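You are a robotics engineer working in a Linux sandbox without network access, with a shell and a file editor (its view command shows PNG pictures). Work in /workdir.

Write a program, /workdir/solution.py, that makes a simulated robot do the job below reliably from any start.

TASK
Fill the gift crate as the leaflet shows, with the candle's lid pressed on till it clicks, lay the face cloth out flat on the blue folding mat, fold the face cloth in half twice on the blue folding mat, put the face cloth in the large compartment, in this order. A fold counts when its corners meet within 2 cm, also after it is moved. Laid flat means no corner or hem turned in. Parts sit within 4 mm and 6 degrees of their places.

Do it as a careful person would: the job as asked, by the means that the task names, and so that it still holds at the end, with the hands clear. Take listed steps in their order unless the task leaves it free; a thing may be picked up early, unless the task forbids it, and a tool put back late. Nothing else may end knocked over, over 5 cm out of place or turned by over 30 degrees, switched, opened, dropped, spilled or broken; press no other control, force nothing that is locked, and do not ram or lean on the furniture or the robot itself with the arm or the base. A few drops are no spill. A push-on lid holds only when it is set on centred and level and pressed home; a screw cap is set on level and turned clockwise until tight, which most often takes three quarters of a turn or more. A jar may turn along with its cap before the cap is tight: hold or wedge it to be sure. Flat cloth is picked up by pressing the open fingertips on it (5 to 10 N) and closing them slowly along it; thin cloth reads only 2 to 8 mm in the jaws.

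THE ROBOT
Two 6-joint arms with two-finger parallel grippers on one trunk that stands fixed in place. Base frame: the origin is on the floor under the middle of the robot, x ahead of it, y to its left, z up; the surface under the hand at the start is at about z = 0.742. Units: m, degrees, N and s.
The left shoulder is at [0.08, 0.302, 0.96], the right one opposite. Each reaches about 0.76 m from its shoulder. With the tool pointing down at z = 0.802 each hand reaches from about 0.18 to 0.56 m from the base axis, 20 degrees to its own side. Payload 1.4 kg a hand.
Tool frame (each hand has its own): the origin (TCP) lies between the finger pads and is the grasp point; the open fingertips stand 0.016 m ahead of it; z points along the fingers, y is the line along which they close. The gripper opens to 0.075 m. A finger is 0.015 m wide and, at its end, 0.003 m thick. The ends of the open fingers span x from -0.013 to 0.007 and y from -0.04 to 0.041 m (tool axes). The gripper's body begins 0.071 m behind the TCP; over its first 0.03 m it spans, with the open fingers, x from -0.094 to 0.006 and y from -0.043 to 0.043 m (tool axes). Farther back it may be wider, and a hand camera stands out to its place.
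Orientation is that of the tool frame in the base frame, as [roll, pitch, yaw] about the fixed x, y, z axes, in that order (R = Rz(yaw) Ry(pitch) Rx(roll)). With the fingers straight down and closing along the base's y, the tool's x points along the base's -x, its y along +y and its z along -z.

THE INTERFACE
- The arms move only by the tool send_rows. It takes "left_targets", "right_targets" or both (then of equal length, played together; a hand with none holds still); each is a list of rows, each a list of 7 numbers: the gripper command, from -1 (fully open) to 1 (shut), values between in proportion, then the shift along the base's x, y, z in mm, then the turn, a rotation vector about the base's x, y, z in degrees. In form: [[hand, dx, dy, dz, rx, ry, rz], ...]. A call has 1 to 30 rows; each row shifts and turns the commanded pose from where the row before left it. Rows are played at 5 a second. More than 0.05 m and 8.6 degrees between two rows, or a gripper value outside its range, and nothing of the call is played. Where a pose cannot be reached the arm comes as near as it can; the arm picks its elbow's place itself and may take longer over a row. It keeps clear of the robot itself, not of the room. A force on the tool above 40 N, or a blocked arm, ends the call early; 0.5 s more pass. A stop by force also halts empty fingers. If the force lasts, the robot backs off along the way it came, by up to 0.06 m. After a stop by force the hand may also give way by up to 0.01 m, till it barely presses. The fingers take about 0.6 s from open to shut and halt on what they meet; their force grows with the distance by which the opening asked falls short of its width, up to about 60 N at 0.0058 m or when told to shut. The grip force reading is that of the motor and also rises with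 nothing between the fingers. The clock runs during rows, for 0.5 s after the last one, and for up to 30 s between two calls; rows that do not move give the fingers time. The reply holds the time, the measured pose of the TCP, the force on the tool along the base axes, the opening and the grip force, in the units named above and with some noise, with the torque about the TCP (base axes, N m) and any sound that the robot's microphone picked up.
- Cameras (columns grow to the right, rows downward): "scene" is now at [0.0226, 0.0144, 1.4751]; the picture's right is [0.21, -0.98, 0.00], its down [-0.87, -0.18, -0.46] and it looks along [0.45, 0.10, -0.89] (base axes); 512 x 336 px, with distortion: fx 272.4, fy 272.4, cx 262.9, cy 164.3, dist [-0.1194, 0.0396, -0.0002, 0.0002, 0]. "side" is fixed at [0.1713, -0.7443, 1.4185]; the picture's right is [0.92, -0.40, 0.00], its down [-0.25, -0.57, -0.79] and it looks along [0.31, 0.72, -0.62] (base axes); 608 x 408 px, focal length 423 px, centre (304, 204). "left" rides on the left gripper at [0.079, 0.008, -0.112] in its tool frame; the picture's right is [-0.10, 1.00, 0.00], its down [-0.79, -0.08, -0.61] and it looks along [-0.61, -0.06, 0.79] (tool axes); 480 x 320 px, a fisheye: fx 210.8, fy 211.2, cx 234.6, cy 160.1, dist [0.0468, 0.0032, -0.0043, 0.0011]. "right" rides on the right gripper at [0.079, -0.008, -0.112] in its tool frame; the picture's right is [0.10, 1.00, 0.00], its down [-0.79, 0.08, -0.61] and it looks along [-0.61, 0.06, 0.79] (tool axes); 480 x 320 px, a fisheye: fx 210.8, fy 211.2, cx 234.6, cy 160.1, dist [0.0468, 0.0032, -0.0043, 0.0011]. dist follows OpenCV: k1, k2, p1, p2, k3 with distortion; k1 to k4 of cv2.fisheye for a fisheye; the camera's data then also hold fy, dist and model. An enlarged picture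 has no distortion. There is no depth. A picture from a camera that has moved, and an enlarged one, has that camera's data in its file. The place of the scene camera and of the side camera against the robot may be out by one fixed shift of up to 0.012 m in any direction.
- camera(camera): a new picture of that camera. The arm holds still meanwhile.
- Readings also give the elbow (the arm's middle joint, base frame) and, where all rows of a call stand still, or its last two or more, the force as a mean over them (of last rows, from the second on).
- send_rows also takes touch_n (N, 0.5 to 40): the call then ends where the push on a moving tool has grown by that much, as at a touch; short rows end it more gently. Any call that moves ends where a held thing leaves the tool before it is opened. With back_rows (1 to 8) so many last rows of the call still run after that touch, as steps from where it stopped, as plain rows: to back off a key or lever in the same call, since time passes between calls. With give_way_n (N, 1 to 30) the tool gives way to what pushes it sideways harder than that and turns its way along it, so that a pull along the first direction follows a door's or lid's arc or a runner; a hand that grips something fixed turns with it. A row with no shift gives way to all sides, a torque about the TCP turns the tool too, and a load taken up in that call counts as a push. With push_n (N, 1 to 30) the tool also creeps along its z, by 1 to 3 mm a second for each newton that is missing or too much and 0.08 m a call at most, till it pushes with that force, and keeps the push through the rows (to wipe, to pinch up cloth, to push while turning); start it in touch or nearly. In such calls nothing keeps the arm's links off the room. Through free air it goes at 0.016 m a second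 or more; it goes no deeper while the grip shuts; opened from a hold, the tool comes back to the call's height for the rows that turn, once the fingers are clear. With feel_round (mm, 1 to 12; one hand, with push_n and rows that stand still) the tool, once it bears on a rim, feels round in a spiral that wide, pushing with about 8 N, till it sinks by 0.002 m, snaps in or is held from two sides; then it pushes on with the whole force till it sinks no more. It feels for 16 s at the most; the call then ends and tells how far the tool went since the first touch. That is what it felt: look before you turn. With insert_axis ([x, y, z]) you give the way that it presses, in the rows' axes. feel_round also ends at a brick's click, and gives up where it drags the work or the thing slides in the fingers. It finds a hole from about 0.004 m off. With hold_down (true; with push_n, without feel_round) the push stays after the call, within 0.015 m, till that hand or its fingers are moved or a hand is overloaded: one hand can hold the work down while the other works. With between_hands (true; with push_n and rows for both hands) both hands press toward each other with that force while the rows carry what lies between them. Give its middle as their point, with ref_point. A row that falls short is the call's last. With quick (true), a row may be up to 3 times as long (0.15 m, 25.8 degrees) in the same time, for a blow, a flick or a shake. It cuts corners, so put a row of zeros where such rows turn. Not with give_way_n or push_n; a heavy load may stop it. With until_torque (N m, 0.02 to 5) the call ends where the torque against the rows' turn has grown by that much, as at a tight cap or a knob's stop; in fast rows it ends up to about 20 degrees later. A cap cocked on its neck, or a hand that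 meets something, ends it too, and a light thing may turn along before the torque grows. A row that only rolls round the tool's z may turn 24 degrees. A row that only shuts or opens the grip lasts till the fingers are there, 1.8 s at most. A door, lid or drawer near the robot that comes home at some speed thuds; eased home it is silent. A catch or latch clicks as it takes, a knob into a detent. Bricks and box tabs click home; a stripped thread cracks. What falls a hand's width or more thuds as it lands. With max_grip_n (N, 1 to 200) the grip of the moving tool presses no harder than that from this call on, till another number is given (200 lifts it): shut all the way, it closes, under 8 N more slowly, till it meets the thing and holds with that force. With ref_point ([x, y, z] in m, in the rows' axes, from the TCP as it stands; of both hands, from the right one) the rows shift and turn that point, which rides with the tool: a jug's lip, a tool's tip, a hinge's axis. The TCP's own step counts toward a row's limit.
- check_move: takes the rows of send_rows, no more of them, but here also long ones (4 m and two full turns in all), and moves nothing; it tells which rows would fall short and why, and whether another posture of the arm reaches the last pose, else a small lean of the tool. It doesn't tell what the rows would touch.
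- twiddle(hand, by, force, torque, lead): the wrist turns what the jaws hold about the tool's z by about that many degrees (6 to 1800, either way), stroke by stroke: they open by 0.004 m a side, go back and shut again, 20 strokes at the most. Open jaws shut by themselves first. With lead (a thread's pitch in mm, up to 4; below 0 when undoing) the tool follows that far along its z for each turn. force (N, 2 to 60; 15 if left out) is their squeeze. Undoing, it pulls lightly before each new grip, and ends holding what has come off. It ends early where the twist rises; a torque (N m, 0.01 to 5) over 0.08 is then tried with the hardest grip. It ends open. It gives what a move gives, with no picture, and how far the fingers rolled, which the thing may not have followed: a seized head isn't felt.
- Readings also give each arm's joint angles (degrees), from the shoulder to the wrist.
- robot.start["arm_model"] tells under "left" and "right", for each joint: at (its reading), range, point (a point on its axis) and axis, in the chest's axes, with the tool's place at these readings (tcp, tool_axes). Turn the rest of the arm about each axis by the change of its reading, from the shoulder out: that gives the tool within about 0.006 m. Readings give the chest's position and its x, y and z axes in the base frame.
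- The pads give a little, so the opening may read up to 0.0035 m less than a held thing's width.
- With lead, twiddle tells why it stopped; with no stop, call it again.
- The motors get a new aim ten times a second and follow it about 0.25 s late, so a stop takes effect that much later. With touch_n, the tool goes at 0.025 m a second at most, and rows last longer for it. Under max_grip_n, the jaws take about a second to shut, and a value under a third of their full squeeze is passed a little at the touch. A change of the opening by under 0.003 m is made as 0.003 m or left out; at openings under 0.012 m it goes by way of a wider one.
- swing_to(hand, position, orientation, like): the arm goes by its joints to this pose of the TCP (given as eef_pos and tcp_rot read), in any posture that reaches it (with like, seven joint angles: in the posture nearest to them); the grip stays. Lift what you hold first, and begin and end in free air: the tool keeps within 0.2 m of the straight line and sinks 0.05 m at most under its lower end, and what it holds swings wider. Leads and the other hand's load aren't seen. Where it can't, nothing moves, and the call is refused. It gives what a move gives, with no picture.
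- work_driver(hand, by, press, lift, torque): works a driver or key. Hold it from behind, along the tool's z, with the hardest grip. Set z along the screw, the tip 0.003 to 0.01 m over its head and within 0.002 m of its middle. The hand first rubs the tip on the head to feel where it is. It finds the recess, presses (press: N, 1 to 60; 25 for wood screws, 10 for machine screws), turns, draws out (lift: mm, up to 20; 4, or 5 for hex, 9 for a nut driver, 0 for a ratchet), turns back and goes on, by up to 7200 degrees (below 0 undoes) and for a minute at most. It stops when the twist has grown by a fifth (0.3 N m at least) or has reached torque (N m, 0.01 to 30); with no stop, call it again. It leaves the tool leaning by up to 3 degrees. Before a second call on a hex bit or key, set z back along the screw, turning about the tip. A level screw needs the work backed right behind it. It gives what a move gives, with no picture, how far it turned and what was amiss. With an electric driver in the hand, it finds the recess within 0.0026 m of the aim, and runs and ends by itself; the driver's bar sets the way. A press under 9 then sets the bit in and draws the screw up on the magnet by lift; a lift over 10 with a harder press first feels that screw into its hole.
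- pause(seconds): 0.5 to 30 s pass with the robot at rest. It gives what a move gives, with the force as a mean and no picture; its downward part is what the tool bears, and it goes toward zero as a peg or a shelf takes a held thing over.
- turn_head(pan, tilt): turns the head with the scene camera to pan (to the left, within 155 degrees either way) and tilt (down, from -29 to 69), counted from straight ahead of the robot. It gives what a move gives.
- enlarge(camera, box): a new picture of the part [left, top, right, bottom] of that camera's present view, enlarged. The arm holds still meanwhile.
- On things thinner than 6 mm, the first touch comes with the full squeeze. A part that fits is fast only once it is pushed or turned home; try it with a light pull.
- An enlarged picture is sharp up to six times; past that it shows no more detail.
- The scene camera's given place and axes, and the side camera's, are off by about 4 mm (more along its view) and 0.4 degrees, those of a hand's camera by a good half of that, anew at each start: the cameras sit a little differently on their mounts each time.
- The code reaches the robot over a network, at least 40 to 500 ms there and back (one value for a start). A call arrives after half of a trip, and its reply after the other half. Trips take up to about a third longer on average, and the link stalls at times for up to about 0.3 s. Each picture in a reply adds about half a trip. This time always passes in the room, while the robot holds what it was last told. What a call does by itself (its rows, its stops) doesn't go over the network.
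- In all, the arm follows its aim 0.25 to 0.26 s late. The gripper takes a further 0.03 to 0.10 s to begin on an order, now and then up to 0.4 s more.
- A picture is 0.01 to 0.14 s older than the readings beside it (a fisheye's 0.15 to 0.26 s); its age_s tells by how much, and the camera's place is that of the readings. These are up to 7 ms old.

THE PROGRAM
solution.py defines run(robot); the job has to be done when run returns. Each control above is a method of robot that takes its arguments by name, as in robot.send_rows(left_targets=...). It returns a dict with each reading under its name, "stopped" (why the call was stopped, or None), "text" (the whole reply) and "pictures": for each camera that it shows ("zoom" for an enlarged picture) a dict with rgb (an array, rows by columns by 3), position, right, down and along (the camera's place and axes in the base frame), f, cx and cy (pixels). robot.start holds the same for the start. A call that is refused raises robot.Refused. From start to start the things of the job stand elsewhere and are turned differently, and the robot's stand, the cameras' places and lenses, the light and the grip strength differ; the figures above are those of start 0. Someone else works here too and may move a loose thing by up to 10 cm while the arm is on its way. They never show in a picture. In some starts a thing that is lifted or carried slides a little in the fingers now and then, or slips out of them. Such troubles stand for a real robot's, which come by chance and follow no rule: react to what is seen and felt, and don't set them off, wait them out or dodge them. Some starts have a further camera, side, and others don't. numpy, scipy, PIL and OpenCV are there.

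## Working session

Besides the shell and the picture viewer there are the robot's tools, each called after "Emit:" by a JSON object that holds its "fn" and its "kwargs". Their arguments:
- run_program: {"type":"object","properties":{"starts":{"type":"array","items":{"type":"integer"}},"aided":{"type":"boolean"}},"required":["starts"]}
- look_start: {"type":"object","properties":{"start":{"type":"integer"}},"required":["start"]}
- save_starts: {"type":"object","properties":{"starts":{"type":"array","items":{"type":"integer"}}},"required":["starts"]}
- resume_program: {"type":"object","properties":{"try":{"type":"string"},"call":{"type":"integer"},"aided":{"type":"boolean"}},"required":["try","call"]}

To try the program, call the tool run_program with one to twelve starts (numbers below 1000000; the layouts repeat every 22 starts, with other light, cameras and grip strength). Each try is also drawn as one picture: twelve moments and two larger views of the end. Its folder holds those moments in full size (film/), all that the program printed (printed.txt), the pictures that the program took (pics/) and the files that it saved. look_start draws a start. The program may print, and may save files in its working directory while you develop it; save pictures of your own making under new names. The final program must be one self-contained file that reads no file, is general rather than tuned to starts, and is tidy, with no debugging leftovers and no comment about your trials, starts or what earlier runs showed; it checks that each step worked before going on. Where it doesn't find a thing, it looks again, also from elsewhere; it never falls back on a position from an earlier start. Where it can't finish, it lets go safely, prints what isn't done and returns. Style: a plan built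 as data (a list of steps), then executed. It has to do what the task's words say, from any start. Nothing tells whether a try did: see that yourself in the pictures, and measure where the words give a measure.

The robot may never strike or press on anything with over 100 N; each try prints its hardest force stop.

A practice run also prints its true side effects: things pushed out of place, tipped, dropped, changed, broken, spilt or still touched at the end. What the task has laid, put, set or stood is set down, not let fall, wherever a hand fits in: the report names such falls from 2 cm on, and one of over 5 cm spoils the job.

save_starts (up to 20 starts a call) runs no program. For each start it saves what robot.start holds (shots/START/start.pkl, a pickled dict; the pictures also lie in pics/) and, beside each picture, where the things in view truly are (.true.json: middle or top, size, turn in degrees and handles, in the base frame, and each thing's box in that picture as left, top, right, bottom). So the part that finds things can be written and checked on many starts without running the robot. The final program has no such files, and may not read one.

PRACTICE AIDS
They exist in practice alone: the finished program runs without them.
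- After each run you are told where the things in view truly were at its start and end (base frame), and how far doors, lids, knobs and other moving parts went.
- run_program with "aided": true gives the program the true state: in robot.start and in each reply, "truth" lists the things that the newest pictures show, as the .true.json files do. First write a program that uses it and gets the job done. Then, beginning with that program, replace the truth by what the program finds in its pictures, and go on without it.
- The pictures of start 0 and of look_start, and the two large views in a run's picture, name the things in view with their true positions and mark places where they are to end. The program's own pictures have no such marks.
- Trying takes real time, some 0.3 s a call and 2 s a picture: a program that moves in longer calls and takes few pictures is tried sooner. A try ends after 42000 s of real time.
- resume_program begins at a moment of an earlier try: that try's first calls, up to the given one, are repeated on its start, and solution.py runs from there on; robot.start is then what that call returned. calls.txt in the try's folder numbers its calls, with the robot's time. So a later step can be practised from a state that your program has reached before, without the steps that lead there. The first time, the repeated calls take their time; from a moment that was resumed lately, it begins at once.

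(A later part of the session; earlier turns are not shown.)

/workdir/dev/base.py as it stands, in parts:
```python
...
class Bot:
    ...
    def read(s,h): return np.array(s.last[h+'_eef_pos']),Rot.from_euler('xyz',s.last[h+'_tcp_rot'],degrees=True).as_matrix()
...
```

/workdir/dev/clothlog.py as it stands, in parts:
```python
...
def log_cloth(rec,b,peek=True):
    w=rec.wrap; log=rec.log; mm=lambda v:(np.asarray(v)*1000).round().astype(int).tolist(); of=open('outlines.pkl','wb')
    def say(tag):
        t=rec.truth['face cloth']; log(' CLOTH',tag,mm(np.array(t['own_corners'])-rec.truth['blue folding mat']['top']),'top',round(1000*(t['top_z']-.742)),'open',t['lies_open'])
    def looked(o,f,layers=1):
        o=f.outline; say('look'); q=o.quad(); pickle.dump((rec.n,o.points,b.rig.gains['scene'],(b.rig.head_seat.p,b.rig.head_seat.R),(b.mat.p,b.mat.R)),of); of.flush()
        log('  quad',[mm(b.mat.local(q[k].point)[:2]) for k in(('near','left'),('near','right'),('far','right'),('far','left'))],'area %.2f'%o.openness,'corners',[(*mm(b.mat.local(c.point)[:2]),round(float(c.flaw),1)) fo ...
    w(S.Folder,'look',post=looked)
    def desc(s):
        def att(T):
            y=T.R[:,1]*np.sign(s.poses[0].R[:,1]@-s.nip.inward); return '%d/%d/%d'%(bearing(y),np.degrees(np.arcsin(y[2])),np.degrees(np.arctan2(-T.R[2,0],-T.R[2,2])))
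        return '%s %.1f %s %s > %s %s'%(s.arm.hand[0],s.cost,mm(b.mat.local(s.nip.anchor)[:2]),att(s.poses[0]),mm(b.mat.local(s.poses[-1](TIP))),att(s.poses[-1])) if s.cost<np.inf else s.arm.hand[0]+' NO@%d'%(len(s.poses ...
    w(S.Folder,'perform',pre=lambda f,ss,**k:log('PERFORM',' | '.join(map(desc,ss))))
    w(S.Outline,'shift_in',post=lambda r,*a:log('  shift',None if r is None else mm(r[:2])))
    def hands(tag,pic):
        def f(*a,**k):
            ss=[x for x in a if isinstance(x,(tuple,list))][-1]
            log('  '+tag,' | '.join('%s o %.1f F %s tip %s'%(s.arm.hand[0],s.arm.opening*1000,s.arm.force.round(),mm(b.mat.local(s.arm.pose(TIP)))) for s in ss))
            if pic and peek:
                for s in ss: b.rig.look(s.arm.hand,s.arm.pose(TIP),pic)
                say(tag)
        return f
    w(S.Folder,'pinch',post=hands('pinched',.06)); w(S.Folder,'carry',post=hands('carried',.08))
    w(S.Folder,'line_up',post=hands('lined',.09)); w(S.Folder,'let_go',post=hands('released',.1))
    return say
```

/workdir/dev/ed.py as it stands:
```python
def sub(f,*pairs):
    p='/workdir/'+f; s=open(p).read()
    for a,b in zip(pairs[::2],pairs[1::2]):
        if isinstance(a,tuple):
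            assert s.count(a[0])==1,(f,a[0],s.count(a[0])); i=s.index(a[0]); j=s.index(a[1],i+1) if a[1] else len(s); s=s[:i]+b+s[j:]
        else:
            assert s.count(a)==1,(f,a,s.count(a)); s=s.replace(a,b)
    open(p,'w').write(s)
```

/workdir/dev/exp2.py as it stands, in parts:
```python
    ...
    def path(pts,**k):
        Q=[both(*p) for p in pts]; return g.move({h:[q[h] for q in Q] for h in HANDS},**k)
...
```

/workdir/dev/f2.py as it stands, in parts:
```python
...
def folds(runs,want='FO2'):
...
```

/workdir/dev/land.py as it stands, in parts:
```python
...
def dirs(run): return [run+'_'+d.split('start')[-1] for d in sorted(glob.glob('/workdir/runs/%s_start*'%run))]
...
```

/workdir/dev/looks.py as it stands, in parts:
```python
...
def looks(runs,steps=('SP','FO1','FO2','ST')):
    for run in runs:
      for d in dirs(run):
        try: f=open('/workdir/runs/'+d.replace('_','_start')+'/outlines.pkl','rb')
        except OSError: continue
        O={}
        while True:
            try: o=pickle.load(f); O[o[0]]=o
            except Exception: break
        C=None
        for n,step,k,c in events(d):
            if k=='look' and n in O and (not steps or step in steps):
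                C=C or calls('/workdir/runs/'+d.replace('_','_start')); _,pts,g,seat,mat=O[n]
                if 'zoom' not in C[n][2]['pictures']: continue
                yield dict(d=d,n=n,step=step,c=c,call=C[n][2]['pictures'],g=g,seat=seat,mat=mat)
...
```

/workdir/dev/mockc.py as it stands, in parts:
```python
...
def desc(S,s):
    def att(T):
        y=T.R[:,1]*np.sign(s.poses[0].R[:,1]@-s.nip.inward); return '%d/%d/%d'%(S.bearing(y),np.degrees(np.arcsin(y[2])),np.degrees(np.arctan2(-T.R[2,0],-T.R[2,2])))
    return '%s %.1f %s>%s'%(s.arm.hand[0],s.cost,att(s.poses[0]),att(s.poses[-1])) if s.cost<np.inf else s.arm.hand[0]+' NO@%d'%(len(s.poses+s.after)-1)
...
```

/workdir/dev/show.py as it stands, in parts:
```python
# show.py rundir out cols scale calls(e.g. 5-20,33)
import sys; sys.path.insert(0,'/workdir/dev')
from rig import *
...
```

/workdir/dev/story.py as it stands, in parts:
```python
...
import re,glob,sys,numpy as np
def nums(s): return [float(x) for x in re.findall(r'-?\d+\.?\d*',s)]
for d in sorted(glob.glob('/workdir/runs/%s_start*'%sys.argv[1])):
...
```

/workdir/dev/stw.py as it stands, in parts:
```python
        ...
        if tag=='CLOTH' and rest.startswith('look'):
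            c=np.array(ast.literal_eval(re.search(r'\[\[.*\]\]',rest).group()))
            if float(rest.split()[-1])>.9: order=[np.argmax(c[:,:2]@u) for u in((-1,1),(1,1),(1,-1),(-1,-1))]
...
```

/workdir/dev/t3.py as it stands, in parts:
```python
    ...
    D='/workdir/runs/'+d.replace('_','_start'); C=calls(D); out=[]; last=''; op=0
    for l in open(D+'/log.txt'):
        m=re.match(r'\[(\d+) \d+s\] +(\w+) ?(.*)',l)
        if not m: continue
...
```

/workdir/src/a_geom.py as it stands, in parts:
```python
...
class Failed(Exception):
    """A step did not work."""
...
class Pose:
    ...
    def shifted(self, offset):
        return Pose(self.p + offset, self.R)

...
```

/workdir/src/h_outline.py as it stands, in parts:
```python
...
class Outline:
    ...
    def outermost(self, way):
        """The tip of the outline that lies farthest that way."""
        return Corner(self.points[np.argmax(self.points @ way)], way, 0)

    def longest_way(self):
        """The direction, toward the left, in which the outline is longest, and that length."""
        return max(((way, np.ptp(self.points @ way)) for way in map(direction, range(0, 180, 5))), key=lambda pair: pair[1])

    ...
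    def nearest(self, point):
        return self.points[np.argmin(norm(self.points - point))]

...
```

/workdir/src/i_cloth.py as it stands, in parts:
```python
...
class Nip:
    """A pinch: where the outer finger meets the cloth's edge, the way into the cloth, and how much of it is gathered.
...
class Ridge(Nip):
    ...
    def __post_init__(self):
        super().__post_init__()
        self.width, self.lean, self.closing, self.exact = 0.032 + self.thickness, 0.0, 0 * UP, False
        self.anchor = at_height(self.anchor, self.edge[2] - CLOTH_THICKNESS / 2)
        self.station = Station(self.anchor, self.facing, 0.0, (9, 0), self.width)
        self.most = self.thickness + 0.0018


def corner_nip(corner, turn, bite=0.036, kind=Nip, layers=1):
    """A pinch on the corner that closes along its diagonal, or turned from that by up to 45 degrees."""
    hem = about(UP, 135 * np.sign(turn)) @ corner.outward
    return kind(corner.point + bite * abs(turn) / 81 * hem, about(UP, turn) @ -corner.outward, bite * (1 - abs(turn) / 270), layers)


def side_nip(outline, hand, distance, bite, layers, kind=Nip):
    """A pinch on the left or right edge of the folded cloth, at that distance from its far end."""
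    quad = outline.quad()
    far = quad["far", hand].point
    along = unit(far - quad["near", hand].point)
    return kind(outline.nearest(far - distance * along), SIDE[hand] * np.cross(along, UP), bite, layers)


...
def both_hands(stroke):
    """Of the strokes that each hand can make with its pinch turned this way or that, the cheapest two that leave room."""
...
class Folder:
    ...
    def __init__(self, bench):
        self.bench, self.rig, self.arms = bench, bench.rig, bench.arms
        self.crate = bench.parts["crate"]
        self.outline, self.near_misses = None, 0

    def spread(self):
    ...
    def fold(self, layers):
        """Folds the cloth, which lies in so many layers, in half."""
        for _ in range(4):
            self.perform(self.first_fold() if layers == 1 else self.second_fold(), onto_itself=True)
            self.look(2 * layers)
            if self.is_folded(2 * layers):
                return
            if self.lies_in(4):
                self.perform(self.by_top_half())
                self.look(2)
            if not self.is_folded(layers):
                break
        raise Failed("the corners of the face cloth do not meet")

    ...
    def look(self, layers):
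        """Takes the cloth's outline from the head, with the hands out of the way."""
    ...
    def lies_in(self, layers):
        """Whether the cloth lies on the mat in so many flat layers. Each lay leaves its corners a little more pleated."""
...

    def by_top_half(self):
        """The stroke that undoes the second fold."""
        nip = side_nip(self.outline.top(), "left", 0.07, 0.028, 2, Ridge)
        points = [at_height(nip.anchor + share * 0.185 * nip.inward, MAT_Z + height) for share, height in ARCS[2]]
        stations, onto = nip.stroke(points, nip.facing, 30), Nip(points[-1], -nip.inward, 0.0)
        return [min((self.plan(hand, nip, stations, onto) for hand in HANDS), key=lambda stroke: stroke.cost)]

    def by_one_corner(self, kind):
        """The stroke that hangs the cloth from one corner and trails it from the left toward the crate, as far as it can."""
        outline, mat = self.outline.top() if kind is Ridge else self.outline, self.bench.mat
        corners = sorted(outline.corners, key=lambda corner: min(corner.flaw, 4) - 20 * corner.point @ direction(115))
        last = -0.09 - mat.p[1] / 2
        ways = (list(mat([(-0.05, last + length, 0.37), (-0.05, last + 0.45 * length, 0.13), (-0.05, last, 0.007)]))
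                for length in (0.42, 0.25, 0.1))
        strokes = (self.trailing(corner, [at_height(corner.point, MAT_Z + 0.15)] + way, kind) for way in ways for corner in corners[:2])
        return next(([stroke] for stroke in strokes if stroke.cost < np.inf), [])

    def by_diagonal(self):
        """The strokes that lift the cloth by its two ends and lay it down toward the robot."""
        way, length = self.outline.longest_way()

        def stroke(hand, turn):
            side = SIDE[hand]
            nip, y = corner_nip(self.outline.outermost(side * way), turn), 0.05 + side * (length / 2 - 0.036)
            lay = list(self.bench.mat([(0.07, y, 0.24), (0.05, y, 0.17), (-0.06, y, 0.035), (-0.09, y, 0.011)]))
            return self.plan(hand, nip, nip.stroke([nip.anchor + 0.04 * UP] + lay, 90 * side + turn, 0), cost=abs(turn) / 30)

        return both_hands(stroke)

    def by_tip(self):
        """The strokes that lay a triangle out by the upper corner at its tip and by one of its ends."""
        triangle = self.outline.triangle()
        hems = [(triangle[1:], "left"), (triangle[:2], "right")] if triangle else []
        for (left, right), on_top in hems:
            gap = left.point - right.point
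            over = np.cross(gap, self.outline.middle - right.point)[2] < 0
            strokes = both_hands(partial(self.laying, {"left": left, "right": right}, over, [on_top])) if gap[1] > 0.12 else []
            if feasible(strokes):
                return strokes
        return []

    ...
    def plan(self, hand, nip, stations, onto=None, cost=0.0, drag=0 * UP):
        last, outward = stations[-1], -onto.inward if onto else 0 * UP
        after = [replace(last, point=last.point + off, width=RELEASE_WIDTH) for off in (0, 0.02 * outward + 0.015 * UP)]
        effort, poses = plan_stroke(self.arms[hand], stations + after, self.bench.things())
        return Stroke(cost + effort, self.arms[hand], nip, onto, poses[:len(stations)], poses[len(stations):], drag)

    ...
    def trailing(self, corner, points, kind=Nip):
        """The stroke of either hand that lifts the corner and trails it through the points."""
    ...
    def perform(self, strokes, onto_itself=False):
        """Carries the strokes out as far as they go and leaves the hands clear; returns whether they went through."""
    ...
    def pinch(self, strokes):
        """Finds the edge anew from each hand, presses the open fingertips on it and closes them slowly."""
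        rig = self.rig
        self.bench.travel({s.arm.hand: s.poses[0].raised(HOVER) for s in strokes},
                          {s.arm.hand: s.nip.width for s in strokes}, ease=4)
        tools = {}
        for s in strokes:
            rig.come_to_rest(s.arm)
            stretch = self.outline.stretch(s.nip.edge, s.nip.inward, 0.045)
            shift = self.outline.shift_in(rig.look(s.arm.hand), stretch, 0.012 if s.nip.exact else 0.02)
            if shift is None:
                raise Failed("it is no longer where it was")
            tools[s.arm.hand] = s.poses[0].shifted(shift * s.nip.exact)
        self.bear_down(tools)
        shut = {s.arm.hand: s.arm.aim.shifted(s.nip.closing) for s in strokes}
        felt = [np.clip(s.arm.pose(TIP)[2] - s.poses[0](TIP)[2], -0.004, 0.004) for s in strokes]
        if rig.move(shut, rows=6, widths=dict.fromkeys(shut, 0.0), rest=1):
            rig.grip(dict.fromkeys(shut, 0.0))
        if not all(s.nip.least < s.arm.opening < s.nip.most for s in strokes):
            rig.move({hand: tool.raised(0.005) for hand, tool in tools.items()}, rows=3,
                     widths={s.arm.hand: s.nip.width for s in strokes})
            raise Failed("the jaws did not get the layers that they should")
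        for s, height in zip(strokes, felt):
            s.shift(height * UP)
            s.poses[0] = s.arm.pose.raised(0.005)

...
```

```bash
cd /workdir && python3 - <<'E'
import sys; sys.path.insert(0,'dev')
from ed import sub
s=open('src/i_cloth.py').read()
a=s.index('    def by_top_half'); b=s.index('    def by_one_corner')
s=s[:a]+s[b:]
a=s.index('    def by_diagonal'); b=s.index('    def by_tip')
s=s[:a]+'''    def by_diagonal(self):
        """The strokes that lift the cloth by its two ends and draw it over the mat, with the other corners trailing."""
        way, length = self.outline.longest_way()

        def stroke(hand, turn):
            side = SIDE[hand]
            nip, y = corner_nip(self.outline.outermost(side * way), turn), 0.05 + side * (length / 2 - 0.036)
            lay = list(self.bench.mat([(x, y, z) for x, z in ((-0.13, 0.29), (-0.15, 0.25), (-0.08, 0.17), (0.02, 0.06), (0.07, 0.011))]))
            return self.plan(hand, nip, nip.stroke([nip.anchor + 0.04 * UP] + lay, 90 * side + turn, 0), cost=abs(turn) / 30)

        return both_hands(stroke)

'''+s[b:]
open('src/i_cloth.py','w').write(s)
sub('src/i_cloth.py','''            if self.lies_in(4):
                self.perform(self.by_top_half())
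                self.look(2)
''','',
'''def side_nip(outline, hand, distance, bite, layers, kind=Nip):''','''def side_nip(outline, hand, distance, bite, layers):''',
'''    return kind(outline.nearest(far''','''    return Nip(outline.nearest(far''',
'''        self.outline, self.near_misses = None, 0
''','''        self.outline, self.near_misses, self.balked = None, 0, False
''',
'''        """Finds the edge anew from each hand, presses the open fingertips on it and closes them slowly."""
        rig = self.rig
''','''        """Finds the edge anew from each hand, presses the open fingertips on it and closes them slowly.

        Right after a pinch that was given up, it goes by the head's new look alone if need be, and takes spare layers too.
        """
        rig, picky, self.balked = self.rig, not self.balked, True
''',
'''            if shift is None:
                raise Failed("it is no longer where it was")
            tools[s.arm.hand] = s.poses[0].shifted(shift * s.nip.exact)
''','''            if shift is None and picky:
                raise Failed("it is no longer where it was")
            tools[s.arm.hand] = s.poses[0] if shift is None else s.poses[0].shifted(shift * s.nip.exact)
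''',
'''s.nip.least < s.arm.opening < s.nip.most for''','''s.nip.least < s.arm.opening < (s.nip.most if picky else FULL_OPENING) for''',
'''        for s, height in zip(strokes, felt):
''','''        self.balked = False
        for s, height in zip(strokes, felt):
''',
'''self.lean, self.closing, self.exact = 0.032 + self.thickness,''','''self.lean, self.closing, self.exact = 0.033,''',
'''        self.most = self.thickness + 0.0018
''','''        self.most = 0.0058
''','raises a ridge','raises a ridge') if 0 else None
E
python3 - <<'E'
import sys; sys.path.insert(0,'/workdir/dev'); import os; os.chdir('/workdir')
from ed import sub
sub('src/i_cloth.py','''            if self.lies_in(4):
                self.perform(self.by_top_half())
                self.look(2)
''','',
'''def side_nip(outline, hand, distance, bite, layers, kind=Nip):''','''def side_nip(outline, hand, distance, bite, layers):''',
'''    return kind(outline.nearest(far''','''    return Nip(outline.nearest(far''',
'''        self.outline, self.near_misses = None, 0
''','''        self.outline, self.near_misses, self.balked = None, 0, False
''',
'''        """Finds the edge anew from each hand, presses the open fingertips on it and closes them slowly."""
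        rig = self.rig
''','''        """Finds the edge anew from each hand, presses the open fingertips on it and closes them slowly.

        Right after a pinch that was given up, it goes by the head's new look alone if need be, and takes spare layers too.
        """
        rig, picky, self.balked = self.rig, not self.balked, True
''',
'''            if shift is None:
                raise Failed("it is no longer where it was")
            tools[s.arm.hand] = s.poses[0].shifted(shift * s.nip.exact)
''','''            if shift is None and picky:
                raise Failed("it is no longer where it was")
            tools[s.arm.hand] = s.poses[0] if shift is None else s.poses[0].shifted(shift * s.nip.exact)
''',
'''s.nip.least < s.arm.opening < s.nip.most for''','''s.nip.least < s.arm.opening < (s.nip.most if picky else FULL_OPENING) for''',
'''        for s, height in zip(strokes, felt):
''','''        self.balked = False
        for s, height in zip(strokes, felt):
''',
'''self.lean, self.closing, self.exact = 0.032 + self.thickness,''','''self.lean, self.closing, self.exact = 0.032,''',
'''        self.most = self.thickness + 0.0018
''','''        self.most = 0.0058
''')
E
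cd dev; cat > f1r.py <<'E'
"""f1r.py RUNS: fold strokes and their outcomes"""
from looks import *
n_=lambda s:[float(x) for x in re.findall(r'-?\d+\.?\d*',s)]
OUT=[]
for run in sys.argv[1:]:
  for d in dirs(run):
    step='';order=None;r=None;nf=0
    for l in open('/workdir/runs/'+d.replace('_','_start')+'/log.txt'):
        m=re.match(r'\[(\d+) \d+s\] +(\w+) ?(.*)',l)
        if not m: continue
        n,tag,rest=m.groups()
        if tag in('SPREAD','FOLD','STOW'): step=tag+rest
        if tag=='PERFORM': r=dict(d=d,n=int(n),step=step,perf=[n_(x) for x in rest.split('|')],hand=rest[0],shift=[],c0=c,q0=q,nf=nf)
        if tag=='shift' and r: r['shift'].append(n_(rest) or [np.nan]*2)
        if tag in('pinched','carried','lined','released') and r: r[tag]=[n_(x) for x in rest.split('|')]
        if tag=='quad': q=np.reshape(n_(rest.split('area')[0]),(4,2))
        if tag=='CLOTH' and rest.startswith('look'):
            c=np.array(ast.literal_eval(re.search(r'\[\[.*\]\]',rest).group())); op=float(rest.split()[-1])
            if op>.9: order=[np.argmax(c[:,:2]@u) for u in((-1,1),(-1,-1),(1,-1),(1,1))]
            if r and 'released' in r and 'lined' in r and order: r['c0']=r['c0'][order]; r['c']=c[order]; OUT.append(r); nf+=step=='FOLD1'
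            r=None
pickle.dump(OUT,open('/workdir/view/folds.pkl','wb'))
f=lambda v:','.join('%.0f'%x for x in v).ljust(7)
for r in sorted([r for r in OUT if r['step']=='FOLD1'],key=lambda r:(r['c'][3]-r['c'][0])[0]):
    A,B,C,D=r['c'][:,:2]; A0,B0=r['c0'][:2,:2]; s=r['d']+' %d'%r['nf']
    for i,(top,low,low0) in enumerate(((D,A,A0),(C,B,B0))):
        p=r['perf'][i]; tip=np.array(r['lined'][i][-3:])
        s+=' | %s top-tip %s low-tip %s z%2d o%.1f %s>%s sh %s'%(f(top-low),f(top-tip[:2]),f(low-tip[:2]),tip[2],r['pinched'][i][0],'%d/%d'%(p[3],p[5]),'%d/%d/%d'%tuple(p[-3:]),f(r['shift'][i]))
    print(s)
E
python3 f1r.py 030 031 033 034
```

```text
030_358 0 | -15,-3  top-tip -21,7   low-tip -6,10   z19 o2.4 50/40>-28/20/2 sh 1,1     | -13,17  top-tip -26,-5  low-tip -13,-22 z16 o2.6 -57/32>31/29/10 sh 2,2    
031_395 0 | -13,0   top-tip -26,7   low-tip -13,7   z17 o2.2 49/40>-39/29/10 sh 1,-2    | -15,7   top-tip -20,-15 low-tip -5,-22  z15 o2.5 -57/17>31/20/2 sh 9,5    
034_419 0 | -12,1   top-tip -17,10  low-tip -5,9    z16 o3.2 50/40>-38/29/10 sh 1,-2    | -19,10  top-tip -28,-13 low-tip -9,-23  z17 o2.9 -56/25>32/20/2 sh 0,-1   
034_434 2 | -12,-2  top-tip -20,9   low-tip -8,11   z17 o2.5 52/40>-33/29/10 sh 2,-2    | -7,9    top-tip -16,-12 low-tip -9,-21  z18 o4.0 -52/25>26/20/2 sh -1,1   
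031_392 0 | -11,0   top-tip -38,16  low-tip -27,16  z18 o2.3 47/32>-28/20/2 sh 1,0     | -16,8   top-tip -26,-11 low-tip -10,-19 z20 o2.3 -56/17>32/20/10 sh 2,2    
034_428 1 | -11,2   top-tip -15,9   low-tip -4,7    z15 o2.5 54/32>-35/29/10 sh 0,0     | -19,10  top-tip -30,-10 low-tip -11,-20 z18 o3.2 -53/25>35/29/2 sh 1,3    
034_439 1 | -9,-2   top-tip -6,7    low-tip 3,9     z15 o2.1 32/47>-28/29/10 sh 1,-1    | -5,9    top-tip -12,-11 low-tip -7,-20  z16 o3.2 -57/25>32/29/2 sh 3,2    
031_381 0 | -7,-1   top-tip -11,8   low-tip -4,9    z15 o2.3 47/40>-38/29/2 sh 1,-1    | -10,7   top-tip -13,-13 low-tip -3,-20  z14 o2.2 -56/25>32/29/10 sh 0,0    
034_430 1 | -6,2    top-tip -8,10   low-tip -2,8    z17 o2.6 49/32>-35/20/10 sh 1,-1    | -7,18   top-tip -13,-4  low-tip -6,-22  z17 o3.4 -45/17>34/20/2 sh 0,1    
033_403 0 | -5,6    top-tip -8,15   low-tip -3,9    z17 o2.5 47/40>-37/29/10 sh 1,-4    | -11,12  top-tip -19,-11 low-tip -8,-23  z14 o2.5 -56/25>32/29/10 sh -2,2   
033_406 0 | -5,0    top-tip -15,9   low-tip -10,9   z16 o3.1 48/40>-40/29/2 sh 1,-2    | -8,8    top-tip -13,-12 low-tip -5,-20  z17 o3.1 -58/25>30/20/2 sh 0,0    
034_418 1 | -5,0    top-tip -15,9   low-tip -10,9   z16 o2.7 47/25>-25/20/2 sh 1,0     | -4,9    top-tip -9,-10  low-tip -5,-19  z16 o2.3 -44/10>35/29/10 sh 2,4    
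030_352 0 | -4,1    top-tip -6,7    low-tip -2,6    z19 o1.9 47/25>-34/29/2 sh 1,1     | -3,6    top-tip -9,-13  low-tip -6,-19  z16 o2.5 -41/10>35/29/10 sh 3,4    
031_374 0 | -4,-7   top-tip -13,4   low-tip -9,11   z17 o2.3 44/25>-29/20/2 sh 0,0     | -4,10   top-tip -13,-11 low-tip -9,-21  z17 o3.1 -47/10>31/20/10 sh 2,3    
034_425 1 | -4,0    top-tip -11,9   low-tip -7,9    z17 o2.7 53/32>-33/29/10 sh 1,-2    | -4,7    top-tip -11,-15 low-tip -7,-22  z15 o3.0 -51/25>37/29/2 sh -5,0   
034_439 0 | -4,3    top-tip -6,18   low-tip -2,15   z17 o2.7 29/47>-41/29/2 sh 0,-5    | -9,12   top-tip -21,-12 low-tip -12,-24 z17 o2.3 -58/17>29/20/2 sh 1,8    
030_361 0 | -3,-1   top-tip -23,9   low-tip -20,10  z16 o3.1 48/32>-30/20/2 sh 0,-2    | -6,8    top-tip -9,-14  low-tip -3,-22  z15 o2.9 -58/25>30/20/10 sh 2,1    
030_366 0 | -2,2    top-tip -7,12   low-tip -5,10   z18 o1.7 49/32>-36/20/2 sh 1,-3    | -11,8   top-tip -18,-15 low-tip -7,-23  z15 o3.1 -43/17>33/20/2 sh -1,2   
031_390 0 | -2,0    top-tip -13,10  low-tip -11,10  z18 o2.4 48/40>-37/29/10 sh 2,-2    | -8,8    top-tip -16,-14 low-tip -8,-22  z17 o2.7 -55/25>23/20/2 sh 1,0    
031_391 0 | -2,0    top-tip -9,12   low-tip -7,12   z14 o2.3 53/25>-32/20/2 sh 0,2     | -3,8    top-tip -11,-12 low-tip -8,-20  z19 o3.4 -50/25>39/20/2 sh 1,1    
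033_411 0 | -2,0    top-tip -22,12  low-tip -20,12  z17 o2.3 51/32>-33/20/2 sh 0,0     | -3,9    top-tip -11,-12 low-tip -8,-21  z18 o2.6 -34/25>37/29/2 sh -1,1   
034_435 0 | -2,-1   top-tip -12,7   low-tip -10,8   z16 o2.8 54/25>-31/20/2 sh 0,0     | -4,9    top-tip -9,-13  low-tip -5,-22  z16 o2.8 -50/25>38/29/2 sh 1,2    
031_389 0 | -1,0    top-tip -14,9   low-tip -13,9   z18 o2.7 47/32>-28/20/2 sh 1,0     | -2,7    top-tip -11,-11 low-tip -9,-18  z15 o2.5 -56/17>32/29/17 sh -2,1   
033_397 0 | -1,-1   top-tip -14,7   low-tip -13,8   z17 o2.3 50/40>-39/29/10 sh 1,-1    | -10,8   top-tip -16,-13 low-tip -6,-21  z16 o2.3 -56/25>31/20/2 sh 0,-1   
034_430 0 | -1,-3   top-tip -13,7   low-tip -12,10  z17 o3.8 48/32>-37/20/10 sh 2,-2    | -5,7    top-tip -8,-11  low-tip -3,-18  z14 o3.1 -37/17>33/20/10 sh 1,1    
031_375 0 | 0,1     top-tip -14,9   low-tip -14,8   z17 o3.0 51/40>-37/29/10 sh 1,-2    | -1,7    top-tip -8,-11  low-tip -7,-18  z15 o3.0 -55/25>33/29/2 sh -1,-2  
031_382 0 | 0,0     top-tip -35,12  low-tip -35,12  z18 o2.4 49/32>-26/20/2 sh 0,0     | -4,6    top-tip -8,-11  low-tip -4,-17  z16 o3.0 -55/17>33/29/10 sh 1,2    
033_396 0 | 1,6     top-tip -4,16   low-tip -5,10   z17 o1.8 45/25>-30/20/2 sh 1,-4    | -7,13   top-tip -15,-9  low-tip -8,-22  z16 o3.0 -49/17>30/20/17 sh 0,2    
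034_425 0 | 1,2     top-tip -9,13   low-tip -10,11  z16 o1.8 48/40>-37/29/10 sh 1,-2    | -7,8    top-tip -10,-13 low-tip -3,-21  z16 o2.4 -55/25>33/29/10 sh 0,2    
034_426 1 | 1,5     top-tip -9,12   low-tip -10,7   z18 o2.1 55/25>-33/20/2 sh 1,0     | -8,14   top-tip -12,-8  low-tip -4,-22  z17 o2.4 -36/25>37/20/10 sh 0,2    
034_433 1 | 1,0     top-tip -8,12   low-tip -9,12   z18 o1.8 53/32>-25/20/2 sh 1,2     | -2,12   top-tip -9,-10  low-tip -7,-22  z17 o2.8 -35/25>35/29/10 sh 1,2    
033_404 0 | 2,1     top-tip -15,14  low-tip -17,13  z16 o3.0 49/25>-29/20/2 sh 0,1     | -7,10   top-tip -16,-9  low-tip -9,-19  z19 o2.6 -57/17>30/20/10 sh 0,1    
033_408 0 | 2,6     top-tip -17,11  low-tip -19,5   z15 o2.7 48/32>-37/29/10 sh 0,-2    | -3,9    top-tip -9,-8   low-tip -6,-17  z15 o2.2 -40/17>33/20/10 sh -1,2   
034_423 0 | 2,3     top-tip -6,13   low-tip -8,10   z17 o3.1 52/32>-36/20/10 sh 2,-2    | -9,15   top-tip -15,-4  low-tip -6,-19  z13 o3.1 -43/10>33/20/2 sh -2,0   
034_428 0 | 2,2     top-tip -18,10  low-tip -20,8   z14 o3.1 49/40>-39/29/2 sh 0,0     | -10,12  top-tip -16,-12 low-tip -6,-24  z18 o2.7 -57/25>31/20/2 sh -1,2   
034_433 0 | 2,0     top-tip -16,11  low-tip -18,11  z19 o2.3 50/32>-28/20/2 sh 2,0     | -10,9   top-tip -16,-14 low-tip -6,-23  z18 o2.3 -56/17>32/20/10 sh -2,1   
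030_371 0 | 3,6     top-tip -13,19  low-tip -16,13  z19 o2.5 48/40>-37/29/2 sh 1,-3    | -5,12   top-tip -9,-10  low-tip -4,-22  z14 o2.8 -41/25>33/20/2 sh -1,0   
030_372 0 | 3,0     top-tip -14,9   low-tip -17,9   z17 o2.8 51/25>-25/20/2 sh 0,1     | -4,10   top-tip -7,-12  low-tip -3,-22  z15 o2.8 -53/25>35/29/10 sh 2,2    
031_384 0 | 3,2     top-tip -8,12   low-tip -11,10  z17 o1.8 49/40>-30/29/10 sh 1,-2    | -2,9    top-tip -10,-13 low-tip -8,-22  z18 o2.3 -57/25>30/20/2 sh -1,1   
033_401 0 | 3,4     top-tip -5,18   low-tip -8,14   z19 o3.1 52/32>-36/20/10 sh 3,-2    | -5,11   top-tip -15,-7  low-tip -10,-18 z15 o3.1 -45/10>34/20/2 sh -1,-1  
033_412 0 | 3,1     top-tip -9,12   low-tip -12,11  z16 o2.4 51/40>-37/29/10 sh 2,-3    | -1,11   top-tip -9,-8   low-tip -8,-19  z14 o2.4 -55/25>32/20/2 sh 1,0    
033_414 0 | 3,-4    top-tip -8,6    low-tip -11,10  z16 o2.7 50/25>-28/20/2 sh 1,0     | 1,8     top-tip -8,-14  low-tip -9,-22  z16 o2.7 -56/17>32/20/10 sh 1,2    
034_431 0 | 3,4     top-tip -16,17  low-tip -19,13  z15 o2.5 51/47>-27/29/10 sh 2,-3    | -10,15  top-tip -25,-10 low-tip -15,-25 z14 o2.2 -71/32>28/29/2 sh 2,-1   
030_356 0 | 4,1     top-tip -27,8   low-tip -31,7   z18 o2.9 49/25>-26/10/2 sh 2,-2    | -5,5    top-tip -6,-14  low-tip -1,-19  z16 o2.7 -54/25>34/29/17 sh 0,1    
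034_434 0 | 4,5     top-tip -8,14   low-tip -12,9   z16 o1.7 52/40>-36/29/10 sh 2,-2    | -7,11   top-tip -11,-11 low-tip -4,-22  z18 o2.3 -54/25>24/20/2 sh 0,0    
030_355 0 | 5,0     top-tip -9,7    low-tip -14,7   z16 o2.5 52/25>-22/20/2 sh 0,1     | -1,7    top-tip -7,-15  low-tip -6,-22  z18 o2.5 -42/25>37/20/10 sh 3,3    
030_363 0 | 5,-6    top-tip -8,2    low-tip -13,8   z16 o3.4 32/-12>-58/29/10 sh -1,1    | -1,9    top-tip -10,-10 low-tip -9,-19  z16 o2.6 -44/17>32/29/17 sh 0,2    
034_434 1 | 5,0     top-tip -6,10   low-tip -11,10  z15 o2.7 51/40>-38/29/10 sh 2,-3    | 1,11    top-tip -12,-11 low-tip -13,-22 z17 o2.7 -71/25>37/20/-4 sh 0,0    
030_357 0 | 6,2     top-tip -7,12   low-tip -13,10  z17 o2.7 46/25>-36/20/10 sh 1,-1    | -4,8    top-tip -11,-8  low-tip -7,-16  z13 o2.7 -45/10>34/20/2 sh -1,0   
031_387 0 | 6,7     top-tip -16,23  low-tip -22,16  z16 o2.7 50/47>-27/29/10 sh 1,-1    | 7,16    top-tip -10,-4  low-tip -17,-20 z12 o2.4 -38/47>18/29/2 sh 1,-2   
034_426 0 | 6,-1    top-tip -31,9   low-tip -37,10  z18 o2.4 52/25>-26/20/2 sh 1,0     | -6,7    top-tip -9,-11  low-tip -3,-18  z18 o2.1 -36/25>33/20/10 sh -1,1   
034_431 1 | 6,4     top-tip -11,15  low-tip -17,11  z14 o2.5 55/47>-33/29/10 sh 1,0     | 1,11    top-tip -21,-15 low-tip -22,-26 z18 o2.2 -81/32>47/29/-19 sh 2,1    
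031_386 0 | 7,2     top-tip -19,11  low-tip -26,9   z17 o2.7 49/32>-36/20/10 sh 1,-2    | -4,10   top-tip -8,-9   low-tip -4,-19  z17 o2.5 -42/17>34/20/10 sh 0,1    
033_417 0 | 7,2     top-tip -8,12   low-tip -15,10  z16 o2.9 25/47>-25/29/10 sh 1,-3    | -4,13   top-tip -22,-12 low-tip -18,-25 z19 o2.7 -58/17>30/20/2 sh 12,5   
034_418 0 | 7,4     top-tip -17,13  low-tip -24,9   z16 o2.3 48/25>-28/20/2 sh 1,0     | -6,11   top-tip -9,-9   low-tip -3,-20  z16 o2.3 -37/17>32/20/10 sh 1,2    
```

```bash
cd /workdir && ls && cat dev/x.py && cat dev/stub.py && wc src/*.py
```

```text
dev
pics
runs
shots
solution.py
src
src_014
src_015
src_016
src_017
src_018
src_019
src_020
src_021
src_022
src_023
src_024
src_029
src_030
src_031
src_032
src_034
start0
view
from clothlog import *
def whole(rec,seconds=900,troubles=9,keep=None,extra=None):
    b=begin(rec,seconds,troubles); say=log_cloth(rec,b,False); B=S.Bench; w=rec.wrap
    if extra: extra(rec,b,say)
    for n in('spread','fold','stow'): w(S.Folder,n,pre=lambda f,*a,n=n:(rec.log(n.upper(),*a),save_state(rec,b)))
    for n in('by_two_corners','by_top_corners','by_one_corner','by_diagonal','by_tip','by_top_half'): w(S.Folder,n,pre=lambda f,*a,n=n:rec.log(' ',n,*[getattr(k,'__name__',k) for k in a],'len %.0f'%(1000*f.outline.longest_way()[1])))
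    w(S.Outline,'fold_error',post=lambda r,*a:rec.log('  fold_error %.1f'%(1000*r)))
    w(S.Packer,'pack',pre=lambda k,n:save_state(rec,b))
    def once(r): S.Bench=B; return b
    if keep:
        mp=S.make_plan; S.make_plan=lambda *a:[mp(*a)[i] for i in keep]
    S.Bench=once; S.run(rec)
CLOTH=(0,1,11,12,13,14)
def extra(rec,b,say):
    force={'f2':START%3!=0,'st':True}; fe=S.Outline.fold_error; F=S.Folder; fo,st=F.fold,F.stow; now=['']
    def err(o,L):
        e=fe(o,L)
        if L==4 and force.get(now[0]): force[now[0]]=False; rec.log('  FORCED'); return .05
        return e
    S.Outline.fold_error=err
    F.fold=lambda f,L:(now.__setitem__(0,'f%d'%L),fo(f,L)); F.stow=lambda f:(now.__setitem__(0,'st'),st(f))
@trial
def run(rec):
    whole(rec,620,12,CLOTH,extra)
import sys; sys.path.insert(0,'/workdir/dev')
from x import run
   211    881   7479 src/a_geom.py
   242   1245  10634 src/b_view.py
   308   2074  16039 src/c_parts.py
   248   1286  11874 src/d_rig.py
   309   2348  16729 src/e_plan.py
   166    956   8472 src/f_bench.py
   359   2287  19994 src/g_crate.py
   134    977   7989 src/h_outline.py
   506   3277  26543 src/i_cloth.py
    51    257   2140 src/j_main.py
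  2534  15588 127893 total
```

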